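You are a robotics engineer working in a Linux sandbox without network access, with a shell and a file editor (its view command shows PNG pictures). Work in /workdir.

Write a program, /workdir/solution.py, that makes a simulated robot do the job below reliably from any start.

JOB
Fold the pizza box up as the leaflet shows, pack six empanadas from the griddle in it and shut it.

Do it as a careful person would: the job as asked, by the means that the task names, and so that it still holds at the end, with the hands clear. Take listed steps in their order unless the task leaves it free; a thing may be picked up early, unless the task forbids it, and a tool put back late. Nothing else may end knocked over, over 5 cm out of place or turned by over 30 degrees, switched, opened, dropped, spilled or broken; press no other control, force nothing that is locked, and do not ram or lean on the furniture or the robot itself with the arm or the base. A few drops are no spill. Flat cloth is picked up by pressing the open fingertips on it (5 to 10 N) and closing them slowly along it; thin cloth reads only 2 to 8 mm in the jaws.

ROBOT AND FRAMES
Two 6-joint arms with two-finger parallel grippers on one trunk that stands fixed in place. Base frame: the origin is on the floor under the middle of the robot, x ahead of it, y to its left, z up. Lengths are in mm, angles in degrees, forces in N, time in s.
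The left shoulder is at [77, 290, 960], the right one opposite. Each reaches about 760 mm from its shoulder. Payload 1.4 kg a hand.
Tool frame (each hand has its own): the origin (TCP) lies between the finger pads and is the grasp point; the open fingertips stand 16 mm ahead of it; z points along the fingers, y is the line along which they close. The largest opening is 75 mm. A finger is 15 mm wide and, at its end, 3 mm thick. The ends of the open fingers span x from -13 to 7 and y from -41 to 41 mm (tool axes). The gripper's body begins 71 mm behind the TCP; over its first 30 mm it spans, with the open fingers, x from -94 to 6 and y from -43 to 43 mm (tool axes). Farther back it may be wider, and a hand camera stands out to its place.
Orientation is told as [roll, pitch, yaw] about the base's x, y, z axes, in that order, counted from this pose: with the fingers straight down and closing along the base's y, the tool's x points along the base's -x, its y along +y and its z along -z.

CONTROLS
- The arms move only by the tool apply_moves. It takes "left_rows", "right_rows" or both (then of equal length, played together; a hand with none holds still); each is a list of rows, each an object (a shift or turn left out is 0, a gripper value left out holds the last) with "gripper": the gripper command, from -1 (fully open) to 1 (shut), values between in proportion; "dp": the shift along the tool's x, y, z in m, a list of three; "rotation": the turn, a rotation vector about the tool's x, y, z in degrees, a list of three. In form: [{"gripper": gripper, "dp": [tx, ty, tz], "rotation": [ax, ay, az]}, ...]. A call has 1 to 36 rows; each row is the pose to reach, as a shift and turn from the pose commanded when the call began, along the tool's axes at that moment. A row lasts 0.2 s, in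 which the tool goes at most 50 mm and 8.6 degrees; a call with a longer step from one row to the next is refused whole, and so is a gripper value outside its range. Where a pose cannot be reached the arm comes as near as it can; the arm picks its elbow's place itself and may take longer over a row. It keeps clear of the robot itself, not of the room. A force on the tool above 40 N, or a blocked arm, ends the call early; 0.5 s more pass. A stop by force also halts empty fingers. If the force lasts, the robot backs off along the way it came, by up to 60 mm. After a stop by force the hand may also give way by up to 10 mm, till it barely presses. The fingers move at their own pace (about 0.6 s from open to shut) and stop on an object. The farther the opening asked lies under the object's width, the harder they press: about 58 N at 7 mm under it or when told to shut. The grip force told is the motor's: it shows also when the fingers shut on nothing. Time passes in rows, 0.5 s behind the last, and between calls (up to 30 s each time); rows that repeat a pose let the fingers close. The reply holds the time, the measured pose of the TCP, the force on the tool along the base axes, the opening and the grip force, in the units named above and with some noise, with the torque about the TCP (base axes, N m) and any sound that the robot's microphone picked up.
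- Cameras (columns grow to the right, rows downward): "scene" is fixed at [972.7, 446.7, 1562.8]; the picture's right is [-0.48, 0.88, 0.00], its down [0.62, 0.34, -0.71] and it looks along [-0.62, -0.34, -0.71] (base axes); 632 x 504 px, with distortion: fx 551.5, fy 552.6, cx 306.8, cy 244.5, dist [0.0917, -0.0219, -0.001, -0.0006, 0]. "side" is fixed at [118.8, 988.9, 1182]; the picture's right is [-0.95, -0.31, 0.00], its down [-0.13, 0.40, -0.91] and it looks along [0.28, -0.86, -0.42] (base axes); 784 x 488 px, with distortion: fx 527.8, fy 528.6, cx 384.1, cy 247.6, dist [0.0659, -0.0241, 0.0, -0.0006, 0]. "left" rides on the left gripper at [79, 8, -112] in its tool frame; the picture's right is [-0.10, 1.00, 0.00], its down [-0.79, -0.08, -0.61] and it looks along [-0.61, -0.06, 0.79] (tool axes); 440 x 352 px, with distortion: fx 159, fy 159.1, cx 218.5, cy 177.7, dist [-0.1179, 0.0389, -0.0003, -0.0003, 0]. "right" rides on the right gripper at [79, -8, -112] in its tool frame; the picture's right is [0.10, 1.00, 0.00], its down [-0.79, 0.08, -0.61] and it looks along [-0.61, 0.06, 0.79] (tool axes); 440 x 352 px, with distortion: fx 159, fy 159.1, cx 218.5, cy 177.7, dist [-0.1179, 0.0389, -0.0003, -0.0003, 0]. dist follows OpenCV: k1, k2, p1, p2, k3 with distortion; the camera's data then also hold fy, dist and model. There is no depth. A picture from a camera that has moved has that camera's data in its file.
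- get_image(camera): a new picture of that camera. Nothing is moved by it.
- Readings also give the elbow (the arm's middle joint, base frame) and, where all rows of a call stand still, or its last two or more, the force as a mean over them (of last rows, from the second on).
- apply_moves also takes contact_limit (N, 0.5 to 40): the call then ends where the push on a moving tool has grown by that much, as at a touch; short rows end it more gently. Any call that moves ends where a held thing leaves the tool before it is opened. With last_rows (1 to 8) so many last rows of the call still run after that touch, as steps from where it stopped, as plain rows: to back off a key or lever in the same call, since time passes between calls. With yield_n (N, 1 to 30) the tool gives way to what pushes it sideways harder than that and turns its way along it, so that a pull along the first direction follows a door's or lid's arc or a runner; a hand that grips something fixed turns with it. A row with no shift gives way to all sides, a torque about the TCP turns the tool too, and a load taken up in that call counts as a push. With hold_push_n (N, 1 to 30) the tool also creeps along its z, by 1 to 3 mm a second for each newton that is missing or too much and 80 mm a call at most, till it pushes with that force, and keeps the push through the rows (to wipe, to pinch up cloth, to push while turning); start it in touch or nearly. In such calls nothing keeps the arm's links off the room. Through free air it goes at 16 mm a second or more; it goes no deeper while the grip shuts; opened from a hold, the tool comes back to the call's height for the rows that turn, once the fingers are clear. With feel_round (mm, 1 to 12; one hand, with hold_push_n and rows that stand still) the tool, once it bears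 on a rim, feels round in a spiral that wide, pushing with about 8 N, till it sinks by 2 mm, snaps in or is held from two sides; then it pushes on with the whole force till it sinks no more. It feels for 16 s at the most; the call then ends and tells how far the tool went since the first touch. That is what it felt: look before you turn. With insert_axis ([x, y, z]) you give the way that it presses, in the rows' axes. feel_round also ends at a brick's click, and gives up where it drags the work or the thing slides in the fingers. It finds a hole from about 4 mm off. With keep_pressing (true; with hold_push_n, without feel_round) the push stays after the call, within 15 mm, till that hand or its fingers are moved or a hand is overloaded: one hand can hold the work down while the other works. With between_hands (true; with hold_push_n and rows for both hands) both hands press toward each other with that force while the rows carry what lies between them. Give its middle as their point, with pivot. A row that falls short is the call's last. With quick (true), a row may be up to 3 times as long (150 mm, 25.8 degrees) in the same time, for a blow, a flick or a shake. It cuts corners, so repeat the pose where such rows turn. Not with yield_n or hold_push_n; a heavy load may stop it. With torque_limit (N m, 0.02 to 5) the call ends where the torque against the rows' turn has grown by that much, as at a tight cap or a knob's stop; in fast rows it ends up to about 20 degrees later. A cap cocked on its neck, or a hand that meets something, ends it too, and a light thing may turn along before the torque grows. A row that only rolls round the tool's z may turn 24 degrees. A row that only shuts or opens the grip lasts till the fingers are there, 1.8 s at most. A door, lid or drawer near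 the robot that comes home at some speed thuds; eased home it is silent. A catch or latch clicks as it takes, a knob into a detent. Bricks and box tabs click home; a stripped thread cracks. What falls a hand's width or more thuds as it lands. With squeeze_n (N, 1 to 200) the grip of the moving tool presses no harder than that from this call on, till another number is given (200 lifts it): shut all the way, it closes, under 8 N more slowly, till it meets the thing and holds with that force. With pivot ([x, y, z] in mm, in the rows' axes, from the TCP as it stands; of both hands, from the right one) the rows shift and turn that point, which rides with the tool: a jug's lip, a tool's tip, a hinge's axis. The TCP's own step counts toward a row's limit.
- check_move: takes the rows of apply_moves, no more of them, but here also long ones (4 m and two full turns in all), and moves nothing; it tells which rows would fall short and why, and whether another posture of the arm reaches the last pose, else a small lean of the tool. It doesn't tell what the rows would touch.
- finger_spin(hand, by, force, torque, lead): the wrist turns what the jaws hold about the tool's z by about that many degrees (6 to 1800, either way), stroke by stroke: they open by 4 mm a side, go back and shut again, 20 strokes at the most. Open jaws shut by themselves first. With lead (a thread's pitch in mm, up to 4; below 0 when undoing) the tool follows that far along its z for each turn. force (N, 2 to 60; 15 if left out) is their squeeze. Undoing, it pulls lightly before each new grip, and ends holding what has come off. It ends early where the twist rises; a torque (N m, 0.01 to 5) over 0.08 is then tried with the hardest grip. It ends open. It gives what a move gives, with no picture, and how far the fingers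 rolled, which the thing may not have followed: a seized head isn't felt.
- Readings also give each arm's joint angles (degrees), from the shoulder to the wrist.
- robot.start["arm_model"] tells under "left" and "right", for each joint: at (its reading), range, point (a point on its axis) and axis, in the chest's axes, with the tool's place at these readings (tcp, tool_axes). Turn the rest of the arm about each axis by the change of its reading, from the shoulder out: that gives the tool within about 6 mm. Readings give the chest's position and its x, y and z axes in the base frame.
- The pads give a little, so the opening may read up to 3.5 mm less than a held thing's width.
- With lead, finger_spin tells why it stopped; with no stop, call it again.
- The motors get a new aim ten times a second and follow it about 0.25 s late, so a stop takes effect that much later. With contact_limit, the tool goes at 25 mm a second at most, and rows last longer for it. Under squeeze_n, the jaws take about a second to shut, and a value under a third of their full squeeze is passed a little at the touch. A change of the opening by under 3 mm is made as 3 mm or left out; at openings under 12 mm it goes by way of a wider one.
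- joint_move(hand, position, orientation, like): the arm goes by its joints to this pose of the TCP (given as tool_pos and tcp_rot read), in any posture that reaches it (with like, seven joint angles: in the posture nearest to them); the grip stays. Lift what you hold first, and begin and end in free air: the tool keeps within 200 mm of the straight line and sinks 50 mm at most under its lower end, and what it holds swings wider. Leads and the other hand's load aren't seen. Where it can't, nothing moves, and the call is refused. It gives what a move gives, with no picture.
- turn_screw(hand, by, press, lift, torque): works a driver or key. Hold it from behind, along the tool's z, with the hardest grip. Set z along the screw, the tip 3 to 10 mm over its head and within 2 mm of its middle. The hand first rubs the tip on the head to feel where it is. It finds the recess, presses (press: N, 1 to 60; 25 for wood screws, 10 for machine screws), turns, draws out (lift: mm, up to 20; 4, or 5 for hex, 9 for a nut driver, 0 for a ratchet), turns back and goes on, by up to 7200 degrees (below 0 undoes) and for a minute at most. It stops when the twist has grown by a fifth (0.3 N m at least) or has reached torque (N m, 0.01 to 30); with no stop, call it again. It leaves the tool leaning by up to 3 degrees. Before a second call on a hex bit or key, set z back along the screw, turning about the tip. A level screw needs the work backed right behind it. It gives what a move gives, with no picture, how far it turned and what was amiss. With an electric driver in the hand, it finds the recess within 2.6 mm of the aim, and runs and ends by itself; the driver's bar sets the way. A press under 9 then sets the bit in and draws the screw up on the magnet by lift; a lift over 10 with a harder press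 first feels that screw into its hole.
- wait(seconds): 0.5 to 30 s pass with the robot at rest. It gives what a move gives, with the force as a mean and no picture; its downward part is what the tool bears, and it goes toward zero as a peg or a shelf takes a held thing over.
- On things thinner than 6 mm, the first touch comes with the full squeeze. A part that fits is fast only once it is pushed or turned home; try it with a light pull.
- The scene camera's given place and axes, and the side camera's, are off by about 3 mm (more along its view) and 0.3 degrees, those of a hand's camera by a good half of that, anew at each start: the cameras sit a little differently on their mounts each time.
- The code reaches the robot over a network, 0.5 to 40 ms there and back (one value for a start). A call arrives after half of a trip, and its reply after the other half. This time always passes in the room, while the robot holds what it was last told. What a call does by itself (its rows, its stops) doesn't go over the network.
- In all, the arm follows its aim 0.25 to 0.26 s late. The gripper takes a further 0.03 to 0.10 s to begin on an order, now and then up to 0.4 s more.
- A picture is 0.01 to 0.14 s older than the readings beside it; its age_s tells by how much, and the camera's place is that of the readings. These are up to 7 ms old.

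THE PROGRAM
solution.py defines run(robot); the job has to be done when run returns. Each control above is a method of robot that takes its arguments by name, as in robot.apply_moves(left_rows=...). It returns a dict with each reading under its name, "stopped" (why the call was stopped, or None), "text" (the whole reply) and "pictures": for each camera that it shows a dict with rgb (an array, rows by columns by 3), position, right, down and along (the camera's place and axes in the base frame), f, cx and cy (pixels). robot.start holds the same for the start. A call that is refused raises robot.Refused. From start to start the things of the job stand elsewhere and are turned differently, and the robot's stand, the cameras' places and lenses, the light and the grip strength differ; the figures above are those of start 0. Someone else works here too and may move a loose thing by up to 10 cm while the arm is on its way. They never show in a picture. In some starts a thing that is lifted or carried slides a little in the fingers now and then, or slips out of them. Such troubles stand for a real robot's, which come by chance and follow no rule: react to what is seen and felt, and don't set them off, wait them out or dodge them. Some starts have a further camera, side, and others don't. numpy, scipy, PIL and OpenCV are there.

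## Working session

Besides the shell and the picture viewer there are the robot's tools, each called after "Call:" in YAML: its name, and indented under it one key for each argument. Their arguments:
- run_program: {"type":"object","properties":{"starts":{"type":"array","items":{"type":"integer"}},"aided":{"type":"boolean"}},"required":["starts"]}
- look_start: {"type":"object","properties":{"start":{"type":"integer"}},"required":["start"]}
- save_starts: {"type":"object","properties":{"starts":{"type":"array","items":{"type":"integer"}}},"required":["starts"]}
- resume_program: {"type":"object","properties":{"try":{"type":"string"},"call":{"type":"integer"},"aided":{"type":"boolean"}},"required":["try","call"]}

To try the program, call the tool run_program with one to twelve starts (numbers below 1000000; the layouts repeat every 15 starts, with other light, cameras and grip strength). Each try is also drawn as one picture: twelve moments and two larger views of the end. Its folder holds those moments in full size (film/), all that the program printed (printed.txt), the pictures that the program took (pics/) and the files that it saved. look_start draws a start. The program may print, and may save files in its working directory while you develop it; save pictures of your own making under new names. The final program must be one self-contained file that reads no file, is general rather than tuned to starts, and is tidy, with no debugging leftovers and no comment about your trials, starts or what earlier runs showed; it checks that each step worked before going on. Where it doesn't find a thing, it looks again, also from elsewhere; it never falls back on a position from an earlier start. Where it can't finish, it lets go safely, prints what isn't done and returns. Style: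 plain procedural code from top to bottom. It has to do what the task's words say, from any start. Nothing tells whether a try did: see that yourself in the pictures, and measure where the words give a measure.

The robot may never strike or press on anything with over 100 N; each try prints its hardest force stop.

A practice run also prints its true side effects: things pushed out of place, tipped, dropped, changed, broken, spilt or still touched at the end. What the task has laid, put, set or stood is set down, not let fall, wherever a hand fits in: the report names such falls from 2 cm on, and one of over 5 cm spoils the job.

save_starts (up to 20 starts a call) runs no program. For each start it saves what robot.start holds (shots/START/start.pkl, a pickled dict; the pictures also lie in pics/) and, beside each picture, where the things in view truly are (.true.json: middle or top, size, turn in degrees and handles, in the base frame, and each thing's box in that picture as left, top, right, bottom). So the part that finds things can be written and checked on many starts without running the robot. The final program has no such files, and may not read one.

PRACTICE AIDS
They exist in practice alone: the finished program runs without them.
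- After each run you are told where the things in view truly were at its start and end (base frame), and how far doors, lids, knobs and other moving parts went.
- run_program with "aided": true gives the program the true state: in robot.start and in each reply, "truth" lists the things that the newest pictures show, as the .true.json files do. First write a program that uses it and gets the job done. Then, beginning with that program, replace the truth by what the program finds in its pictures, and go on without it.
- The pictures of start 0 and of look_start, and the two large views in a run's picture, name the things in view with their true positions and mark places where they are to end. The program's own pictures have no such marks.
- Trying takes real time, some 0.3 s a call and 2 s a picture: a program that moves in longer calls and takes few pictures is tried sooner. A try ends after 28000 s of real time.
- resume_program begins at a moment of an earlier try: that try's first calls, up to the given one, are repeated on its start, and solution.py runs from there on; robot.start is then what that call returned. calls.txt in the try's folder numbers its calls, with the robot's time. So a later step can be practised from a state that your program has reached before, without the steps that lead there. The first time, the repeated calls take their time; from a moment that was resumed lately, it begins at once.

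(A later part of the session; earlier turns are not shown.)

```bash
cd /workdir; cat src/i_lid.py src/z_run.py
```

```text
# ---------------------------------------------------------------- shutting the lid

def on_lid(wall, bend, s, off=0, u=5):
    """The point s along the lid and off its outer face, with the back wall and the lid's crease at these folds."""
    t = wall + bend
    return vec(u, HALF + WALL * cos(wall) + s * cos(t) + off * sin(t), 1.5 + WALL * sin(wall) + s * sin(t) - off * cos(t))


def lid_lies_flat():
    travel('left', at((20, 300, 250), ori(0, 0, -5), 75))
    shots, x, cov = [snap(name) for name in ['left'] + S['fixed']], S['x'].copy(), S['cov'].copy()
    believe(CREASE['lid'], 0, 1)
    if search_crease(shots, 'back wall', 0, 40, carried_by('lid')) > 25 and angle('back wall') < 11:
        return True
    S['x'], S['cov'] = x, cov
    return False


def stop_front():
    """Stand the shut right hand before the front wall, so that the box can't slide that way."""
    R = ori(0, 30, -25)
    travel('right', at((0, -140, 110), R, 0), squeeze_n=200)
    move('right', at((0, -120, 26), R, 0), at((0, -105, 26), R, 0), step=12)


def lift_lid():
    """Raise the lid by its flap till the back wall's crease has given. Let go, it rests clear of the table."""
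    look('left', [at((20, 330, 130), ori(), 75)], {'back wall': (0, 12), 'lid flap': (40, 100)}, 14)
    fold, rest = angle('lid flap'), angle('back wall')

    def gripping(t, w=3, ask=0, load=0):
        push = 1.2 * toward(-t) - min(1, t / 15) * toward(90 - t)
        P = on_lid(.85 * t, .15 * t, LID_LENGTH, u=10) + 20 * toward(90 - t - fold)
        ways = [at(P, ori(0, min(fold - 90 + t, 42) - less, -24 - t / 10), w, ask=ask, push=load * push)
                for less in range(0, 21, 2)]
        return next((way for way in ways if reaches('left', way)), ways[-1])

    start, folds = gripping(rest, 40, 40), np.linspace(rest, 85, 13)
    travel('left', dict(start, tip=start['tip'] - 70 * start['R'][:, 2]), squeeze_n=25)
    move('left', start, *[gripping(rest)] * 5, step=20)
    if not in_jaws('left'):
        raise Trouble('the lid flap is not in the jaws')
    move('left', *[gripping(t, load=1) for t in folds[1:]], step=15, carry_on=lambda: in_jaws('left'))
    dwell(5)
    move('left', *[gripping(t) for t in folds[11:4:-1]], step=20)
    end = gripping(folds[5], 50, 50)
    move('left', *[end] * 3, dict(end, tip=end['tip'] - 50 * end['R'][:, 2]),
         at(end['tip'] + (0, 20, 100), ori(0, -20, -20), 50), step=20)


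def swing_lid():
    """Get under the lid's edge with the shut left hand, swing it over and hold it ajar."""
    def leaned(lean):
        return ori(0, -lean, -12 - .4 * lean)

    def under_edge(wall, bend, lean, depth, force=0):
        R = leaned(lean)
        return at(on_lid(wall, bend, 193, 2) + depth * R[:, 2] + 4 * R[:, 1], R, 0, push=force * toward(-wall - bend))

    def on_face(wall, bend, s, R, force):
        return at(on_lid(wall, bend, s, 3), R, 0, push=force * toward(-wall - bend))

    start = under_edge(14, 0, 55, 30)
    travel('left', dict(start, tip=start['tip'] + (0, 75, 160)), squeeze_n=200)
    move('left', dict(start, tip=start['tip'] + (0, 60, 0)), dict(start, tip=start['tip'] + (0, 10, 0)))
    move('left', under_edge(25, 5, 55, 35, 1.5), under_edge(45, 10, 48, 45, 1.5), on_face(65, 14, 140, leaned(35), 1.5),
         on_face(82, 18, 140, leaned(20), 1.5), on_face(90, 25, 140, leaned(8), 1.5), step=12)
    move('left', on_face(90, 38, 125, ori(0, -8, -15), 1.8), on_face(90, 48, 100, ori(0, -20, -15), 2.2), step=10)
    move('right', at((0, -150, 45), ori(0, 25, -25), 0), at((0, -190, 150), ori(0, 20, -25), 75))
    move('left', on_face(90, 60, 70, ori(0, -40, -15), 3), step=10)
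    believe([CREASE['back wall'], CREASE['lid']], (90, 59), (2, 4))


FRONT_VIEWS = [at((20, -190, 150), ori(0, 25, -20), 75), at((0, -210, 170), ori(70, 0, -25), 75)]


def on_lid_top(ajar, s, roll, push=(0, 0, 0), off=2):
    return at(on_lid(90, 90 - ajar, s, off, 0), ori(0, roll, -20), 75, 1, push=push)


def fold_flap_in(farther):
    """One right fingertip keeps the lid down while the other takes the flap in behind the front wall."""
    S['lag'], force = np.zeros(6), 3.5
    for ajar, v, z, share in ((24, -104, 100, .4), (21, -90, 91, .8), (18, -84, 81, 1), (14, -84, 69, 1),
                              (10, -85, 60, .9), (5, -89, 58, .4)):
        R = ori(0, atan(WALL + 5 + (HALF - v - 74) * sin(ajar) / cos(ajar) - z, 74), -20)
        for _ in range(4):
            way = at((0, v + farther, z), R, 75, -1, push=share * vec(0, force, -2), other=DOWN)
            if press_on('right', way, .6, step=6)[1] > -2 or share < 1:
                break
            force += .8
    return tip_of('right', 1)[2] < 77


def tuck():
    """The right hand takes the lid over from the left, which then backs the box, and presses it home."""
    travel('right', on_lid_top(30, 160, -5, off=65), squeeze_n=200)
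    move('right', on_lid_top(30, 150, -5, off=40), on_lid_top(30, 150, -3), on_lid_top(26, 150, 0, 1.5 * DOWN), step=12)
    R = ori(0, -15, -12)
    move('left', at(on_lid(90, 60, 70, 20), ori(0, -40, -15), 0), at((0, 135, 70), ori(0, -25, -12), 0),
         at((0, 125, 38), R, 0), at((0, 107, 38), R, 0, push=(0, -2, 0)), step=12)
    for farther in (0, 3, 6):
        if fold_flap_in(farther):
            move('right', on_lid_top(5, 150, 3, (0, -1.5, -2)), step=8)
            move('right', on_lid_top(3, 165, 0, (0, -1, -3)), on_lid_top(0, 170, 0, 8 * DOWN), step=6)
            dwell(5)
            break
        move('right', on_lid_top(16, 130, 5), on_lid_top(26, 150, 0), step=8)
    move('left', at((0, 140, 38), R, 0), at((0, 180, 150), R, 0))
    P = tip_of('right', 1)
    move('right', *[at(P + height * UP, ori(0, 0, -20), 75, 1) for height in (2, 100)], step=12)


def lid_is_shut():
    """No empanada may show through the opening, and the lid's edges must lie level with the walls."""
    shots = []
    for view in FRONT_VIEWS:
        travel('right', view)
        shots.append(snap('right'))
    c, B = box_frame()
    grid = np.stack(np.meshgrid(*[np.arange(-70, 71, 4)] * 2), -1) @ B[:2, :2].T + c[:2]
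    if (from_above(shots[0], 'brown', WALL, grid)[0] > .45).mean() > .1:
        return False
    believe([CREASE['back wall'], CREASE['lid'], CREASE['lid flap']], 90, 1)
    recognise(shots + [snap(name) for name in S['fixed']], {'lid': (72, 95)}, 14)
    return angle('back wall') + angle('lid') > 176


def shut_lid():
    if S['unsure']:
        look('right', FRONT_VIEWS, reach=45)
    S['unsure'] = []
    try:
        flat = lid_lies_flat()
        stop_front()
        if flat:
            lift_lid()
        swing_lid()
        look('right', FRONT_VIEWS, {'lid': (30, 80), 'lid flap': (30, 110)}, 14)
        if angle('lid') < 48:
            raise Trouble('the lid is caught on a side wall')
        tuck()
        park('left')
        dwell(15)
        if not lid_is_shut():
            raise Trouble('the lid does not stay shut')
        park('right')
    except Trouble:
        S['unsure'] = carried_by('back wall')
        raise


# ---------------------------------------------------------------- the job

def begin(robot):
    S.clear()
    S.update(robot=robot, reply=robot.start, x=np.zeros(len(SPREAD)), cov=np.diag(SPREAD ** 2), clicks=0, locked=[], unsure=[],
             lag=np.zeros(6), seen=np.zeros(MAP_SIZE), bare=np.zeros(MAP_SIZE))
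    S['aim'] = {hand: read_pose(hand) for hand in HANDS}
    S['x'][2] = ROUGH_TABLE


def persist(step):
    """Where a step goes wrong, take the hands away and go on with it from what is seen then."""
    for _ in range(3):
        try:
            return step()
        except Trouble:
            back_off()
            for hand in HANDS * 2:
                travel_if_free(hand, parked(hand))
    step()


def run(robot):
    begin(robot)
    steps = [(find_blank, 'finding the flat box'), (survey, 'looking over the table'), (fold_sides, 'folding up the sides'),
             (to_work_place, 'placing the box'), (fold_ears, 'folding in the ears'), (fold_front, 'locking the front wall'),
             (fold_lid_flaps, "folding up the lid's flaps"), (pack, 'packing the empanadas'), (shut_lid, 'shutting the lid')]
    for done, (step, _) in enumerate(steps):
        try:
            persist(step)
        except Trouble as trouble:
            back_off()
            print('Stopped: %s. Not done: %s.' % (trouble, ', '.join(name for _, name in steps[done:])))
            return
    print('The box is folded, holds six empanadas and is shut.')
```

View /workdir/runs/119_start60/film.png

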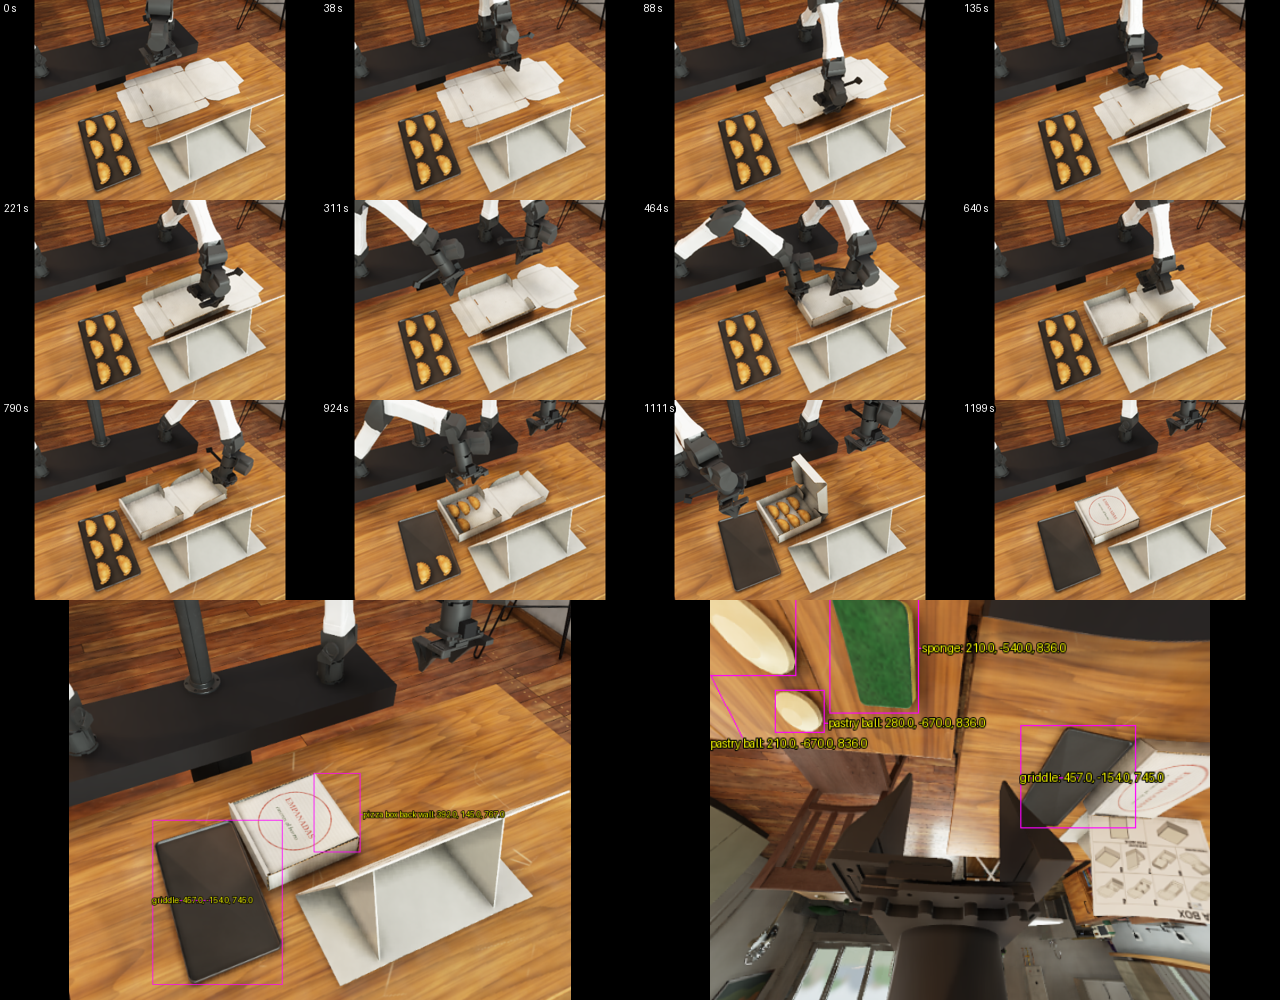

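```bash
cd /workdir; cat src/a_model.py src/c_motion.py src/d_survey.py
```

```text
"""Fold a flat pizza box, pack six empanadas from the griddle in it and shut it.

Lengths are in mm, angles in degrees, forces in N. The box frame has its origin on the table under
the middle of the box's base, u toward its right side, v toward its lid and z up.
"""
import re

import cv2
import numpy as np
from scipy.spatial.transform import Rotation

S = {}  # the robot, its last reply, the hands' aims and all that has been estimated


class Trouble(Exception):
    """A move or a step did not go as planned."""


# ---------------------------------------------------------------- geometry

UP = np.array([0., 0., 1.])
DOWN = -UP
FINGERS_DOWN = np.diag([-1., 1., -1.])


def sin(a):
    return np.sin(np.radians(a))


def cos(a):
    return np.cos(np.radians(a))


def atan(y, x):
    return np.degrees(np.arctan2(y, x))


def vec(*a):
    return np.array(a, float)


def unit(a):
    return a / np.maximum(np.linalg.norm(a, axis=-1, keepdims=True), 1e-9)


def rx(a):
    return np.array([[1, 0, 0], [0, cos(a), -sin(a)], [0, sin(a), cos(a)]])


def ry(a):
    return np.array([[cos(a), 0, sin(a)], [0, 1, 0], [-sin(a), 0, cos(a)]])


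def rz(a):
    return np.array([[cos(a), -sin(a), 0], [sin(a), cos(a), 0], [0, 0, 1]])


def turned(rotvec):
    return Rotation.from_rotvec(rotvec, degrees=True).as_matrix()


def turn_of(R):
    return Rotation.from_matrix(R).as_rotvec(degrees=True)


def ori(heading=0, roll=0, pitch=0):
    """Tool axes: fingers down, pitched in the pads' plane, rolled across it, then headed."""
    return rz(heading) @ rx(roll) @ ry(pitch) @ FINGERS_DOWN


# ---------------------------------------------------------------- the arms

HANDS = ('left', 'right')
SIGN = {'left': -1, 'right': 1}
SHOULDER = {'left': vec(60, 300, 960), 'right': vec(60, -300, 960)}
UPPER_ARM, FOREARM, WRIST_TO_TCP = 264, 252.2, vec(44, 0, 166.3)
LOW, HIGH = vec(-148, -88, 25, -88, 2, -118), vec(173, 118, 175, 88, 178, 118)
SPRING = np.radians(vec(80, 80, 80, 10, 10, 10))  # N m a degree
MOST_LAG = 11  # a joint that lags much more counts as blocked
TIP = 16       # from the TCP to the fingertips


def links(hand, q):
    """The TCP, the tool's axes, and a point and the axis of each joint."""
    m = SIGN[hand]
    A = rz(m * q[0])
    shoulder = SHOULDER[hand] + 20 * A[:, 0]
    elbow = shoulder + UPPER_ARM * (A @ ry(q[1]))[:, 2]
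    wrist = elbow + FOREARM * (A @ ry(q[1] + q[2] - 13.75))[:, 2]
    B = A @ ry(q[1] + q[2] + q[3])
    knuckle = wrist + 74 * B[:, 2]
    R = B @ rx(m * (q[4] - 90)) @ rz(m * q[5])
    points = np.array([SHOULDER[hand], shoulder, elbow, wrist, knuckle, knuckle])
    axes = np.array([m * UP, A[:, 1], A[:, 1], A[:, 1], m * B[:, 0], m * R[:, 2]])
    return knuckle + R @ WRIST_TO_TCP, R, points, axes


def forward(hand, q):
    return links(hand, q)[:2]


def inverse(hand, p, R):
    m = SIGN[hand]
    d = p - R @ WRIST_TO_TCP - SHOULDER[hand]
    azimuth = atan(d[1], d[0])
    L = rz(-azimuth) @ R
    side = -np.degrees(np.arcsin(np.clip(L[1, 2], -1, 1)))
    dip = atan(L[0, 2], L[2, 2]) % 360
    rest = (ry(dip) @ rx(side)).T @ L
    r, z = np.hypot(d[0], d[1]) - 20 - 74 * sin(dip), d[2] - 74 * cos(dip)
    bend = (r * r + z * z - UPPER_ARM ** 2 - FOREARM ** 2) / (2 * UPPER_ARM * FOREARM)
    bend = np.degrees(np.arccos(np.clip(bend, -1, 1)))
    lift = atan(r, z) - atan(FOREARM * sin(bend), UPPER_ARM + FOREARM * cos(bend))
    return vec(m * azimuth, lift, bend + 13.75, dip - lift - bend - 13.75, 90 + m * side,
               m * atan(rest[1, 0], rest[0, 0]))


def room(q):
    """Degrees left to the nearest joint limit."""
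    return min((q - LOW).min(), (HIGH - q).min())


def lag_for(hand, q, force, torque):
    """How far the soft joints must be driven past q to bear on something like this."""
    p, _, points, axes = links(hand, q)
    return (np.cross(axes, (p - points) / 1000) @ force + axes @ torque) / SPRING


# ---------------------------------------------------------------- the box

def rectangle(u0, u1, v0, v1):
    return [(u0, v0), (u1, v0), (u1, v1), (u0, v1)]


def mirrored(outline, su, sv=1):
    return [(su * u, sv * v) for u, v in outline]


HALF, WALL, LID_LENGTH, CARD = 101.5, 52.5, 192, 3
EAR = [(104.5, 98.2), (151.5, 98.2), (151.5, 138), (141.5, 158.5), (104.5, 158.5)]
WING = [(97.1, 157), (113.6, 166.6), (125, 178), (133, 190), (141, 207), (141, 324), (97.1, 342)]
SIDE = rectangle(HALF, 153.3, -98.2, 98.2)
PANELS = {  # parent, a point and the axis of the crease, outline in the flat blank
    'base': (None, (0, 0), (1, 0), rectangle(-HALF, HALF, -HALF, HALF)),
    'left side': ('base', (-HALF, 0), (0, 1), mirrored(SIDE, -1)),
    'right side': ('base', (HALF, 0), (0, -1), SIDE),
    'left front ear': ('left side', (-128, -98.2), (-1, 0), mirrored(EAR, -1, -1)),
    'right front ear': ('right side', (128, -98.2), (-1, 0), mirrored(EAR, 1, -1)),
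    'left back ear': ('left side', (-128, 98.2), (1, 0), mirrored(EAR, -1)),
    'right back ear': ('right side', (128, 98.2), (1, 0), EAR),
    'front wall': ('base', (0, -HALF), (-1, 0), rectangle(-102.7, 102.7, -152.7, -HALF)),
    'wall top': ('front wall', (0, -152.7), (-1, 0), rectangle(-99.5, 99.5, -159.3, -152.7)),
    'inner wall': ('wall top', (0, -159.3), (-1, 0),
                   [(-96.5, -209.5), (96.5, -209.5), (99, -159.3), (-99, -159.3)]),
    'back wall': ('base', (0, HALF), (1, 0), rectangle(-HALF, HALF, HALF, 154)),
    'lid': ('back wall', (0, 154), (1, 0), rectangle(-97.1, 97.1, 154, 346)),
    'left lid wing': ('lid', (-97.1, 250), (0, 1), mirrored(WING, -1)),
    'right lid wing': ('lid', (97.1, 250), (0, -1), WING),
    'lid flap': ('lid', (0, 346), (1, 0), [(-93, 346), (93, 346), (81, 390.3), (-81, 390.3)]),
}
NAMES = list(PANELS)
CREASES = NAMES[1:]


def carried_by(name):
    """This panel and all that hang on it."""
    return [name] + [n for child in CREASES if PANELS[child][0] == name for n in carried_by(child)]


def crease_along(name, a, b):
    """The crease of this panel, or of a child of it, on which the line a-b lies."""
    for crease in CREASES:
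        parent, point, axis, _ = PANELS[crease]
        normal = vec(-axis[1], axis[0])
        if name in (crease, parent) and max(abs((a - point) @ normal), abs((b - point) @ normal)) < .5:
            return crease
    return None


def slab_and_rim(name):
    """A panel's bounding planes, which of them are white, and points on the rims of its faces."""
    corners = np.array(PANELS[name][3], float)
    planes, white, rim = [[0, 0, 1, CARD / 2], [0, 0, -1, CARD / 2]], [True, True], []
    for a, b in zip(corners, np.roll(corners, -1, 0)):
        length, t = np.linalg.norm(b - a), unit(b - a)
        n = vec(t[1], -t[0]) * np.sign(vec(t[1], -t[0]) @ (a - corners.mean(0)))
        crease = crease_along(name, a, b)
        planes.append([*n, 0, n @ a])
        white.append(crease is not None)
        for s in np.linspace(4, length - 4, int(length / 6.5)) if length > 12 else ():
            p = a + s * t
            if not (p[1] < -209 and 36 < abs(p[0]) < 76):  # the tabs stand out here
                rim += [[*p, z, *t, 0, NAMES.index(name), NAMES.index(crease or 'base')]
                        for z in (CARD / 2, -CARD / 2)]
    return np.array(planes), np.array(white), np.array(rim)


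SLABS = {name: slab_and_rim(name) for name in NAMES}
RIM = np.vstack([SLABS[name][2] for name in NAMES])


# ---------------------------------------------------------------- moving

def at(tip, R, w=None, finger=0, ask=None, push=(0, 0, 0), other=(0, 0, 0)):
    """A waypoint in the box frame: this finger's tip (0: the middle) at opening w, bearing on what
    it touches with push, and the other finger with other. ask is the opening ordered, if not w."""
    return dict(tip=np.array(tip, float), R=R, w=w, finger=finger, ask=w if ask is None else ask,
                push=np.array(push, float), other=np.array(other, float))


def landing(way):
    """Waypoints that come down slowly onto this one, so that the touch is no blow."""
    return [dict(way, tip=way['tip'] + height * UP, push=0 * UP, other=0 * UP) for height in (15, 8, 4, 1, -2)] + [way]


def joints_for(hand, way):
    """The joint readings at a waypoint, and the lag that makes its forces."""
    c, B = box_frame()
    R = B @ way['R']
    near, far = (R @ [0, s * way['finger'] * (way['w'] or 0) / 2, TIP] for s in (1, -1))
    q = inverse(hand, *reading_for(hand, c + B @ way['tip'] - near, R))
    push, other = B @ way['push'], B @ way['other']
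    return q, lag_for(hand, q, push + other, (np.cross(near, push) + np.cross(far, other)) / 1000)


def reaches(hand, *ways, spare=2):
    return all(room(joints_for(hand, way)[0]) > spare for way in ways)


def aim_at(hand, way, extra):
    q, lag = joints_for(hand, way)
    if room(q) < -4:
        raise Trouble('out of reach of the %s arm' % hand)
    lag = lag + extra
    lag *= min(1, MOST_LAG / max(abs(lag).max(), 1e-6))
    return (*forward(hand, np.clip(q + lag, LOW, HIGH)), way['ask'])


def in_steps(start, aims, step, turn):
    rows, (p0, R0) = [], start
    for p, R, ask in aims:
        swing = turn_of(R0.T @ R)
        n = int(max(1, np.ceil(np.linalg.norm(p - p0) / step), np.ceil(np.linalg.norm(swing) / turn)))
        rows += [(p0 + (p - p0) * i / n, R0 @ turned(swing * i / n), ask) for i in range(1, n + 1)]
        p0, R0 = p, R
    return rows


def row_from(start, p, R, ask):
    row = dict(dp=(start[1].T @ (p - start[0]) / 1000).tolist(), rotation=turn_of(start[1].T @ R).tolist())
    if ask is not None:
        row['gripper'] = float(np.clip(1 - ask / 37.5, -1, 1))
    return row


def call(control, **arguments):
    """Use a control of the robot. Returns why it stopped early, if it did."""
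    try:
        reply = S['reply'] = getattr(S['robot'], control)(**arguments)
    except S['robot'].Refused as refusal:
        return 'refused: %s' % refusal
    S['clicks'] += sum(line.count('click') for line in reply['text'].split('\n') if 'heard' in line)
    return reply['stopped'] or ('a move fell short' if 'out of reach' in reply['text'] else None)


def take_aim(hand, p, R):
    """A stop leaves it unknown where a loaded hand is aimed, so give it its aim outright."""
    angles = Rotation.from_matrix(R @ FINGERS_DOWN).as_euler('xyz', degrees=True)
    for _ in range(3):
        if not call('joint_move', hand=hand, position=p.tolist(), orientation=angles.tolist(),
                    like=S['reply'][hand + '_joint angles']):
            S['aim'][hand] = p, R
            return
    S['aim'][hand] = read_pose(hand)


def play(aims, step=30, turn=7, carry_on=lambda: True, **options):
    """Drive the hands through their aims. Card that slips from the pads stops a call: carry on."""
    paths = {hand: in_steps(S['aim'][hand], aims[hand], step, turn) for hand in aims}
    count, done, slips = max(map(len, paths.values())), 0, 0
    paths = {hand: path + path[-1:] * (count - len(path)) for hand, path in paths.items()}
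    while done < count:
        rows = {hand + '_rows': [row_from(S['aim'][hand], *row) for row in path[done:done + 36]]
                for hand, path in paths.items()}
        stopped = call('apply_moves', **rows, **options)
        if not stopped:
            done = min(count, done + 36)
            S['aim'].update({hand: path[done - 1][:2] for hand, path in paths.items()})
        elif 'left the tool' in stopped and carry_on() and slips < 8:
            row = re.search(r'row (\d+)', stopped)
            slips, done = slips + 1, min(count, done + (int(row.group(1)) if row else 36)) - 1
            for hand in sorted(HANDS, key=paths.__contains__):
                take_aim(hand, *(paths[hand][done][:2] if hand in paths else S['aim'][hand]))
        else:
            S['aim'].update({hand: read_pose(hand) for hand in HANDS})
            raise Trouble(stopped)


def move(hand, *ways, **options):
    play({hand: [aim_at(hand, way, 0) for way in ways]}, **options)


def press_on(hand, way, gain=.5, **options):
    """Move against a load of unknown size, adding the lag that earlier such moves have left."""
    play({hand: [aim_at(hand, way, S['lag'])]}, **options)
    behind = joints_for(hand, way)[0] - inverse(hand, *read_pose(hand))
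    S['lag'] = np.clip(S['lag'] + gain * behind, -MOST_LAG, MOST_LAG)
    return tip_of(hand, way['finger']) - way['tip']


def set_jaws(hand, w):
    play({hand: [(*S['aim'][hand], w)]})


def dwell(seconds):
    call('wait', seconds=seconds)


def travel(hand, way, **options):
    """Go straight through free air, turning the hand the way round that its joints allow."""
    p0, R0 = S['aim'][hand]
    p1, R1, ask = aim_at(hand, way, 0)
    q0, q1, aims = inverse(hand, p0, R0), inverse(hand, p1, R1), []
    n = int(max(1, np.ceil(np.linalg.norm(p1 - p0) / 40), np.ceil(abs(q1 - q0).max() / 6.5)))
    for s in np.arange(1, n + 1) / n:
        q = inverse(hand, p0 + (p1 - p0) * s, forward(hand, q0 + (q1 - q0) * s)[1])
        aims.append((*forward(hand, np.clip(q, LOW, HIGH)), ask))
    play({hand: aims + aims[-1:]}, step=48, turn=8.4, **options)


def travel_if_free(hand, way):
    """Go there as far as reach and the other arm allow."""
    try:
        if reaches(hand, way):
            travel(hand, way)
    except Trouble:
        take_aim(hand, *read_pose(hand))


def in_room(p, R, w=None, **more):
    """A waypoint given in the base frame."""
    return at(to_box(np.array(p, float)), box_frame()[1].T @ R, w, **more)


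def leaning(hand, tip, lean, heading):
    """Tool axes in the box frame, the fingers leaning away from the shoulder to reach farther."""
    d = np.array(tip, float) - to_box(SHOULDER[hand])
    away = atan(d[1], d[0])
    return rz(away) @ ry(-lean) @ rz(heading - away) @ FINGERS_DOWN


def parked(hand):
    return in_room((270, -SIGN[hand] * 450, S['x'][2] + 230), ori(0, 0, -10), 75)


def park(hand):
    travel(hand, parked(hand))


def in_jaws(hand):
    """Whether the shut jaws hold card."""
    return 1 < opening(hand) < 8



# ---------------------------------------------------------------- looking

def note_clear_table(shot):
    """Count for each spot of the table how often it was seen, and how often as bare wood."""
    brown, shown = from_above(shot, 'brown', 0)
    eye = camera_of(shot, S['x'])[0]
    shown &= np.linalg.norm(GRID - eye[:2], axis=-1) < 1.5 * (eye[2] - S['x'][2])
    card = np.zeros(MAP_SIZE, np.uint8)
    for name, (R, t) in panel_frames(S['x']).items():
        corners = np.c_[PANELS[name][3], np.zeros(len(PANELS[name][3]))] @ R.T + t
        cv2.fillConvexPoly(card, np.rint((corners[:, 1::-1] - MAP_CORNER[::-1]) / CELL).astype(np.int32), 1)
    S['seen'] += shown
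    S['bare'] += shown & ((brown > .36) | (cv2.dilate(card, np.ones((5, 5))) > 0))


def find_blank():
    """Search the first pictures for the flat blank, and look again if they don't show it."""
    shots = [shot_of(name, picture) for name, picture in S['reply']['pictures'].items()]
    S['fixed'] = [shot['name'] for shot in shots if shot['name'] not in HANDS]
    for attempt in range(3):
        fixed = [shot for shot in shots if shot['name'] in S['fixed']]
        believe(slice(0, 4), (420, 150, ROUGH_TABLE, 0), SPREAD[:4])
        search_pose(fixed + shots[-1:] * (attempt > 0), NAMES, 240, 90, 12)
        search_pose(fixed, NAMES, 16, 5, 4)
        found, of = np.sum([fit(shot) for shot in fixed], 0)
        if found > max(120, .45 * of):
            for shot in shots:
                if shot['name'] in HANDS:
                    fit(shot)
                note_clear_table(shot)
            S['near edge'] = outline_on_table()[:, 0].min()
            return
        travel('left', in_room((300, 200 + 150 * attempt, ROUGH_TABLE + 280), ori(), 75))
        shots = [snap(name) for name in S['fixed'] + ['left']]
    raise Trouble('the flat box was not found')


def outline_on_table():
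    frames, panel = panel_frames(S['x']), RIM[::6, 6].astype(int)
    return np.array([frames[NAMES[k]][0] @ p + frames[NAMES[k]][1] for k, p in zip(panel, RIM[::6, :3])])


def recognise(shots, loose, reach):
    """Find the box within reach of where it is believed, and each loose crease within its range."""
    x, cov = S['x'].copy(), S['cov'].copy()
    for name in CREASES:
        cov[CREASE[name], CREASE[name]] += 4 ** 2 if angle(name) > 4 and name not in S['locked'] else .2 ** 2
    S['cov'] = cov.copy()
    panels = [name for name in NAMES if name not in S['unsure']]
    firm = [name for name in panels if not any(name in carried_by(crease) for crease in loose)]
    if reach > 50:
        search_pose(shots, firm, reach, 36, 10)
    search_pose(shots, firm, min(reach, 50), min(reach, 50) / 4, 4)
    for shot in shots:
        fit(shot, firm)
    for name, (low, high) in loose.items():
        later = list(loose)[list(loose).index(name) + 1:]
        search_crease(shots, name, low, high,
                      [n for n in carried_by(name) if not any(n in carried_by(crease) for crease in later)])
    guess, index = S['x'], [0, 1, 3] + [CREASE[name] for name in loose]
    S['x'], S['cov'] = x.copy(), cov.copy()
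    believe(index, guess[index], [3, 3, 1] + [3] * len(loose))
    found, of = np.sum([fit(shot, panels) for shot in shots], 0)
    if found > (max(90, .54 * of) if reach > 50 else max(45, .68 * of)):
        return True
    S['x'], S['cov'] = x, cov
    return False


def look(hand, views, loose={}, reach=30):
    """Look at the box from these places. If it is not where it was, look from higher up and search."""
    shots = []
    for view in views:
        if reaches(hand, view):
            travel(hand, view)
            shots.append(snap(hand))
    if shots and recognise(shots, loose, reach):
        return
    for attempt in range(2):
        p, R = read_pose(hand)
        above = in_room((min(p[0], 400), p[1], max(p[2], S['x'][2] + 170 + 40 * attempt)), R)
        travel_if_free(hand, above)
        shots = shots[-2:] + [snap(name) for name in [hand] + S['fixed']]
        if recognise(shots[-1 - len(S['fixed']):], loose, 130) or recognise(shots, loose, 130):
            return
    raise Trouble('the box was lost from sight')


def view_of(target, R, w=None):
    """A place from which the hand's camera has this point in the middle of its free view."""
    return at(np.array(target) + R @ vec(-15, 0, -75), R, w)


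def calibrate(hand, views):
    """Look at the box from many postures, so that the arm's errors become known."""
    good = 0
    for view in views:
        if reaches(hand, view):
            travel(hand, view)
            shot = snap(hand)
            found, of = fit(shot)
            if found < .5 * of:
                look(hand, [view])
            elif hand == 'left':
                note_clear_table(shot)
            good += found > max(40, .6 * of)
    if good < 4:
        raise Trouble('the %s hand does not see the box well' % hand)


def views_over_blank():
    c, B = box_frame()
    for v, z, heading, roll, pitch in (
            (0, 150, 0, 0, 0), (-120, 100, 0, 0, -20), (-60, 100, -55, 0, -20), (-130, 110, -90, 0, 0),
            (40, 100, -90, 25, -5), (100, 100, -90, -25, 0), (260, 90, -80, 0, -5), (330, 110, -30, 0, -25),
            (350, 100, 0, 35, -20), (270, 100, 0, -35, -15), (330, 110, 60, 0, 0), (130, 100, 55, 0, -15),
            (130, 90, 0, 0, 0)):
        p = c + B @ vec(0, v, z)
        yield in_room((np.clip(p[0] + 40 * cos(heading) - 20, 330, 430), p[1], p[2]), ori(heading, roll, pitch), 75)


def views_from_front():
    for tip, R in (((0, -200, 160), ori(0, 0, -15)), ((-40, -160, 120), ori(-30, 0, -15)),
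                   ((20, -140, 110), ori(0, 40, -28)), ((20, -120, 120), ori(0, 0, -30)),
                   ((0, -100, 120), ori(50, 0, -35)), ((-50, -130, 110), ori(90, 15, -20)),
                   ((-40, -170, 130), ori(90, -15, 0)), ((0, -260, 110), ori(20, -10, -10)),
                   ((90, -280, 110), ori(0, 15, -30)), ((-20, -300, 110), ori(10, 25, 0))):
        yield at(tip, R, 75)


def survey():
    """Learn the left arm's errors, and how far each spot of the table is from the leaflet and the griddle."""
    park('right')
    calibrate('left', views_over_blank())
    taken = (S['bare'] < .3 * S['seen']) & ((GRID[..., 0] > 470) | ((GRID[..., 1] < 0) & (GRID[..., 0] > 320)))
    taken = cv2.morphologyEx(taken.astype(np.uint8), cv2.MORPH_OPEN, np.ones((5, 5)))
    taken = cv2.morphologyEx(taken, cv2.MORPH_CLOSE, np.ones((9, 9)))
    S['space'] = CELL * (cv2.distanceTransform(1 - taken, cv2.DIST_L2, 5) - cv2.distanceTransform(taken, cv2.DIST_L2, 5))
```

```bash
cd /workdir; cat src/b_sight.py
```

```text
# ---------------------------------------------------------------- what is estimated
# One Kalman filter holds the box's pose, its creases' angles, the arms' errors and the errors of
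# the cameras' mounts. Every picture of the box improves all of them.

def layout():
    """Each part's slice of the state, and the spread of all before anything is seen."""
    arm = [2] * 6 + [.1, .1, .8, .8] + [4] * 3 + [.5] * 3 + [1.3] * 3 + [.2] * 3
    parts = {'box': [8, 8, 8, 1.5], 'creases': [.2] * len(CREASES), 'left': arm, 'right': arm,
             'scene': [3] * 3 + [.3] * 3, 'side': [3] * 3 + [.3] * 3,
             'shake': [.6] * 3 + [.15] * 3 + [.3]}
    ends = np.cumsum([len(part) for part in parts.values()])
    slices = {name: slice(end - len(parts[name]), end) for name, end in zip(parts, ends)}
    return slices, np.concatenate(list(parts.values()))


PART, SPREAD = layout()
CREASE = {name: PART['creases'].start + i for i, name in enumerate(CREASES)}
ROUGH_TABLE = 740


def angle(name):
    return S['x'][CREASE[name]]


def box_frame(x=None):
    x = S['x'] if x is None else x
    return x[:3], rz(x[3])


def to_box(p):
    c, R = box_frame()
    return (p - c) @ R


def believe(index, value, spread):
    """Forget what was known of these entries of the state and start from this."""
    index = np.arange(len(SPREAD))[index]
    S['x'][index] = value
    S['cov'][index, :] = S['cov'][:, index] = 0
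    S['cov'][index, index] = np.square(spread)


def true_pose(hand, p, R, x=None):
    """Where the tool is when it reads p, R: from the joints' offsets, their sag and the arm's seat."""
    e = (S['x'] if x is None else x)[PART[hand]]
    q = inverse(hand, p, R)
    _, _, points, axes = links(hand, q)
    middles = np.vstack([(points[1:4] + points[2:5]) / 2, points[4] + 70 * R[:, 2]])
    weights = np.outer(vec(1.3, 1, .8, .9) * 9.81e-3, DOWN)
    loads = [np.cross(middles[k:] - points[k + 1], weights[k:]).sum(0) @ axes[k + 1] for k in range(4)]
    p, R = forward(hand, q + e[:6] + np.r_[0, loads * e[6:10], 0])
    seat = turned(e[13:16])
    return seat @ (p - SHOULDER[hand]) + SHOULDER[hand] + e[10:13], seat @ R


def reading_for(hand, p, R):
    """What the tool must read to be truly at p, R."""
    a, A = p, R
    for _ in range(3):
        b, B = true_pose(hand, a, A)
        a, A = a + p - b, R @ B.T @ A
    return a, A


def read_pose(hand):
    reply = S['reply']
    R = Rotation.from_euler('xyz', reply[hand + '_tcp_rot'], degrees=True).as_matrix() @ FINGERS_DOWN
    return np.array(reply[hand + '_tool_pos'], float), R


def opening(hand):
    return S['reply'][hand + '_gripper_width']


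def tip_of(hand, finger=0):
    """A fingertip (1 or -1), or the middle between both, in the box frame."""
    p, R = true_pose(hand, *read_pose(hand))
    return to_box(p + R @ [0, finger * opening(hand) / 2, TIP])


def panel_frames(x):
    """For each panel, the turn and shift that take it from the flat blank to where it is."""
    c, R = box_frame(x)
    frames = {'base': (R, c + UP * CARD / 2)}
    for name in CREASES:
        parent, point, axis, _ = PANELS[name]
        fold, p = turned(vec(*axis, 0) * x[CREASE[name]]), vec(*point, 0)
        R, t = frames[parent]
        frames[name] = (R @ fold, t + R @ (p - fold @ p))
    return frames


# ---------------------------------------------------------------- pictures

def shot_of(name, picture):
    """A picture, with how white and how brown its pixels are and where the own hand hides the view."""
    rgb = picture['rgb'].astype(np.float32)
    shot = dict(name=name, picture=picture, rgb=rgb, white=rgb[..., 2] - .4 * rgb[..., 0],
                brown=1 - (rgb[..., 2] + 8) / (rgb[..., 0] + 8), clear=np.ones(rgb.shape[:2], np.float32))
    u, _, vt = np.linalg.svd(np.c_[picture['right'], picture['down'], picture['along']])
    shot['told'] = (np.array(picture['position'], float), u @ vt)
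    if name in HANDS:
        p, R = shot['tool'] = read_pose(name)
        w = opening(name) / 2
        outline = [(x, s * y, z) for s in (-1, 1) for x, y, z in
                   ((10, w + 7, 20), (-10, w + 7, 20), (10, w + 32, -55), (10, 50, -60), (10, 60, -100), (0, 45, -140))]
        pixels, _ = project(shot, shot['told'], p + np.array(outline) @ R.T)
        cv2.fillConvexPoly(shot['clear'], cv2.convexHull(np.clip(pixels, -999, 999).astype(np.int32)), 0)
    shot['clear'][:3] = shot['clear'][-3:] = shot['clear'][:, :3] = shot['clear'][:, -3:] = 0
    return shot


def snap(name):
    return shot_of(name, S['robot'].get_image(camera=name)['pictures'][name])


def camera_of(shot, x):
    """The camera's true place and axes."""
    name, (c, A) = shot['name'], shot['told']
    e = x[PART[name]][-6:]
    if name in HANDS:
        (p0, R0), (p, R) = shot['tool'], true_pose(name, *shot['tool'], x)
        c, A = p + R @ (R0.T @ (c - p0) + e[:3]), R @ turned(e[3:]) @ R0.T @ A
    else:
        c, A = c + e[:3], turned(e[3:]) @ A
    shake = x[PART['shake']]
    return c + shake[:3], turned(shake[3:6]) @ A


def project(shot, camera, points):
    """Pixels of these points, and which of them lie before the lens."""
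    picture = shot['picture']
    d = (points - camera[0]) @ camera[1]
    depth = np.maximum(d[..., 2], 1)
    x, y = d[..., 0] / depth, d[..., 1] / depth
    ahead = x * x + y * y < 4.8
    r2 = np.minimum(x * x + y * y, 4.8)
    k1, k2, p1, p2, k3 = picture.get('dist', [0] * 5)
    k = 1 + r2 * (k1 + r2 * (k2 + r2 * k3))
    column = picture['f'] * (x * k + 2 * p1 * x * y + p2 * (r2 + 2 * x * x)) + picture['cx']
    row = picture.get('fy', picture['f']) * (y * k + p1 * (r2 + 2 * y * y) + 2 * p2 * x * y) + picture['cy']
    return np.stack([column, row], -1), ahead & (d[..., 2] > 1)


def lookup(image, pixels):
    grid = np.clip(pixels, -9, 9999).astype(np.float32)
    if grid.size == 0:
        return np.zeros(grid.shape[:-1])
    if grid.ndim == 2:
        return cv2.remap(image, grid[None], None, cv2.INTER_LINEAR)[0]
    return cv2.remap(image, grid, None, cv2.INTER_LINEAR)


def cast(frames, eye, rays):
    """How far each ray gets, whether it ends on white card, and on which panel and plane."""
    reach, white, struck = np.full(len(rays), 1e9), np.zeros(len(rays), bool), np.full((len(rays), 2), -1)
    for index, name in enumerate(NAMES):
        (R, t), (planes, whites, _) = frames[name], SLABS[name]
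        normals = planes[:, :3] @ R.T
        slope = rays @ normals.T
        way = (planes[:, 3] - normals @ (eye - t)) / np.where(abs(slope) < 1e-9, 1e-9, slope)
        entries = np.where(slope < 0, way, -1e9)
        plane, entry = entries.argmax(1), entries.max(1)
        hit = (entry < np.where(slope < 0, 1e9, way).min(1)) & (entry > 0) & (entry < reach)
        reach[hit], white[hit] = entry[hit], whites[plane[hit]]
        struck[hit, 0], struck[hit, 1] = index, plane[hit]
    return reach, white, struck


def outline_in(shot, x, panels, camera=None):
    """Rim points where the picture should show white card beside a cut edge or the table."""
    camera, frames = camera or camera_of(shot, x), panel_frames(x)
    crease = RIM[:, 7].astype(int)
    bent = (crease == 0) | (x[PART['creases']][crease - 1] > 25)
    rim = RIM[bent & np.isin(RIM[:, 6], [NAMES.index(name) for name in panels])]
    panel = rim[:, 6].astype(int)
    R, t = (np.array([frames[name][k] for name in NAMES])[panel] for k in (0, 1))
    points, along = np.einsum('nij,nj->ni', R, rim[:, :3]) + t, np.einsum('nij,nj->ni', R, rim[:, 3:6])
    pixels, ahead = project(shot, camera, points)
    keep = ahead & (lookup(shot['clear'], pixels) > .9)
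    rim, panel, points, along, pixels = rim[keep], panel[keep], points[keep], along[keep], pixels[keep]
    distance = np.linalg.norm(points - camera[0], axis=1)
    ray = unit(points - camera[0])
    across = unit(np.cross(along, ray))
    beside = across * .8 / shot['picture']['f']
    reach, white, struck = cast(frames, camera[0], np.vstack([ray, ray + beside, ray - beside]))
    n = len(points)
    plus, minus = white[n:2 * n], white[2 * n:]
    face = np.where(plus[:, None], struck[n:2 * n], struck[2 * n:])
    far_rim = (face[:, 0] == panel) & (face[:, 1] == (rim[:, 2] > 0))
    keep = (reach[:n] > distance - 1.5) & (plus != minus) & ~far_rim & (abs((ray * along).sum(1)) < .96)
    across = np.where(plus[:, None], -across, across)
    tangent = unit(project(shot, camera, points + along)[0] - pixels)
    normal = np.c_[-tangent[:, 1], tangent[:, 0]]
    normal *= np.sign(((project(shot, camera, points + across)[0] - pixels) * normal).sum(1))[:, None]
    return dict(points=points[keep], along=along[keep], across=across[keep], pixels=pixels[keep],
                normal=normal[keep], panel=panel[keep])


def edges_near(shot, seen, span):
    """For each point: the offset of the best step from white to brown within span, and its height."""
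    offsets = np.arange(-span - 3, span + 3.01, .5)
    grid = seen['pixels'][:, None] + seen['normal'][:, None] * offsets[:, None]
    white, brown, clear = (lookup(shot[key], grid) for key in ('white', 'brown', 'clear'))
    step = white[:, 4:-8] - white[:, 8:-4]
    browner = np.maximum(brown[:, 8:-4], brown[:, 11:-1]) - brown[:, 1:-11]
    score = np.where((browner > .07) & (clear[:, 6:-6] > .9), step, 0) * (1 - .4 * (offsets[6:-6] / span) ** 2)
    k = np.clip(score.argmax(1), 1, step.shape[1] - 2)
    rows = np.arange(len(k))
    before, peak, after = step[rows, k - 1], step[rows, k], step[rows, k + 1]
    fine = np.clip(.5 * (before - after) / np.minimum(before - 2 * peak + after, -1e-6), -1, 1)
    found = (score[rows, k] > 0) & (peak >= before) & (peak >= after)
    return offsets[6:-6][k] + .5 * fine, np.where(found, peak, 0)


def sensitivity(shot, x, seen):
    """How far each point moves along its normal in the picture for each entry of the state."""
    camera, frames, points = camera_of(shot, x), panel_frames(x), seen['points']
    g = np.stack([((project(shot, camera, points + d)[0] - seen['pixels']) * seen['normal']).sum(1)
                  for d in np.eye(3) * .1], 1) / .1
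    H = np.zeros((len(points), len(x)))
    H[:, :3], H[:, 3] = g, np.radians((g * np.cross(UP, points - x[:3])).sum(1))
    for name in CREASES:
        (R, t), (_, point, axis, _) = frames[name], PANELS[name]
        moved = np.isin(seen['panel'], [NAMES.index(n) for n in carried_by(name)])
        swing = np.cross(R @ vec(*axis, 0), points - t - R @ vec(*point, 0))
        H[:, CREASE[name]] = moved * np.radians((g * swing).sum(1))
    by_camera = -np.c_[g, np.radians(np.cross(points - camera[0], g))]
    for i in range(PART[shot['name']].start, PART[shot['name']].stop):
        c, A = camera_of(shot, x + .01 * np.eye(len(x))[i])
        H[:, i] = by_camera @ np.r_[c - camera[0], turn_of(A @ camera[1].T)] / .01
    H[:, PART['shake']] = np.c_[by_camera, np.ones(len(points))]
    return H


def fit(shot, panels=NAMES):
    """Improve the state by one picture. Returns how many rim points were found, and of how many."""
    believe(PART['shake'], 0, SPREAD[PART['shake']])
    prior, information = S['x'].copy(), np.linalg.inv(S['cov'])
    x, cov, span = prior, S['cov'], None
    for settled in range(-6, 2):
        seen = outline_in(shot, x, panels)
        if len(seen['points']) < 8:
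            return 0, 0
        H = sensitivity(shot, x, seen)
        if span is None:
            span = np.clip(2.5 * np.percentile(np.sqrt(((H @ cov) * H).sum(1)), 80), 3, 26).round()
        offset, height = edges_near(shot, seen, span)
        weight, change, scale = (height > 10) / .8 ** 2, np.zeros(len(x)), max(.6, span / 6)
        miss = offset + .3 - x[-1]
        for softer in (3, 2, 1, 1):
            W = weight / (1 + ((miss - H @ change) / (softer * scale)) ** 2) / max(1, scale) ** 2
            cov = np.linalg.inv(information + H.T @ (W[:, None] * H))
            change = cov @ (H.T @ (W * miss) - information @ (x - prior))
        x = x + change
        found = (height > 10) & (abs(miss - H @ change) < 1.2)
        if span == 3 and abs(H @ change).max() < 1:
            break
        span = max(3, round(span * .6))
    hidden = ~found & (lookup(shot['rgb'][..., 0], seen['pixels'] - 3 * seen['normal']) < 55)
    found, of = int(found.sum()), int((~hidden).sum())
    if found >= .4 * of:
        S['x'], S['cov'] = x, cov
    believe(PART['shake'], 0, SPREAD[PART['shake']])
    return found, of


# ---------------------------------------------------------------- the table from above

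CELL, MAP_CORNER, MAP_SIZE = 2.5, vec(40, -620), (380, 560)
GRID = np.stack(np.meshgrid(*(MAP_CORNER[k] + CELL * np.arange(MAP_SIZE[k]) for k in (0, 1)), indexing='ij'), -1)


def from_above(shot, key, height, grid=GRID):
    """A picture's layer laid on the level plane at this height over the table, and where it shows that."""
    points = np.dstack([grid, np.full(grid.shape[:2], S['x'][2] + height)])
    pixels, ahead = project(shot, camera_of(shot, S['x']), points)
    return lookup(shot[key], pixels), ahead & (lookup(shot['clear'], pixels) > .9)


def on_map(image, points):
    cells = np.rint((points[..., :2] - MAP_CORNER) / CELL).astype(int)
    return image[np.clip(cells[..., 0], 0, MAP_SIZE[0] - 1), np.clip(cells[..., 1], 0, MAP_SIZE[1] - 1)]


def search_pose(shots, panels, reach, swing, step):
    """Try the box all over this range of places and turns, and believe the best."""
    x = S['x']
    line = np.arange(-reach, reach + .1, step)
    shifts = np.stack(np.meshgrid(line, line), -1).reshape(-1, 1, 2).astype(np.float32)
    turns = np.arange(-swing, swing + .1, step / 4)
    score = np.zeros((len(turns), len(shifts)))
    for shot in shots:
        white, shown = from_above(shot, 'white', CARD)
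        white = cv2.GaussianBlur(np.clip(white, 0, 70), None, .5 * step / CELL)
        white[~shown] = np.nan
        eye = camera_of(shot, x)[0]
        seen = outline_in(shot, x, panels)
        level = np.flatnonzero(abs(seen['along'][:, 2]) < .3)
        level = level[::1 + len(level) // 110]
        if len(level) == 0:
            continue
        points, out = seen['points'][level], np.cross(UP, seen['along'][level])
        out *= np.sign(((project(shot, (eye, camera_of(shot, x)[1]), points + out)[0] - seen['pixels'][level])
                        * seen['normal'][level]).sum(1))[:, None]
        parallax = ((eye[2] - x[2] - CARD) / np.maximum(eye[2] - points[:, 2], 20))[:, None]
        for i, turn in enumerate(turns):
            centred = (points - x[:3]) @ rz(turn).T + x[:3] - eye
            spots = eye[:2] + (centred[:, :2] + shifts) * parallax
            aside = step * (out @ rz(turn).T)[:, :2]
            drop = on_map(white, spots - aside) - on_map(white, spots + aside)
            score[i] += np.nansum(np.clip(drop, -20, 40) - 6, 1)
    score -= 40 * (np.linalg.norm(shifts[:, 0], axis=1) / reach + abs(turns)[:, None] / swing)
    i, k = np.unravel_index(score.argmax(), score.shape)
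    believe([0, 1, 3], np.r_[x[:2] + shifts[k, 0], x[3] + turns[i]], [step * .6, step * .6, step / 6])


def search_crease(shots, name, low, high, panels):
    """Try a crease at every angle of this range, and believe the best."""
    x, cameras = S['x'].copy(), [camera_of(shot, S['x']) for shot in shots]
    angles, scores = np.arange(low, high + .1, 2.5), []
    for a in angles:
        x[CREASE[name]], score = a, 0
        for shot, camera in zip(shots, cameras):
            seen = outline_in(shot, x, panels, camera)
            if len(seen['points']):
                offset, height = edges_near(shot, seen, 3)
                score += (np.clip(height / 25, 0, 1) * np.exp(-(offset / 2) ** 2) - .3).sum()
        scores.append(score)
    believe(CREASE[name], angles[np.argmax(scores)], 3)
    return max(scores)
```

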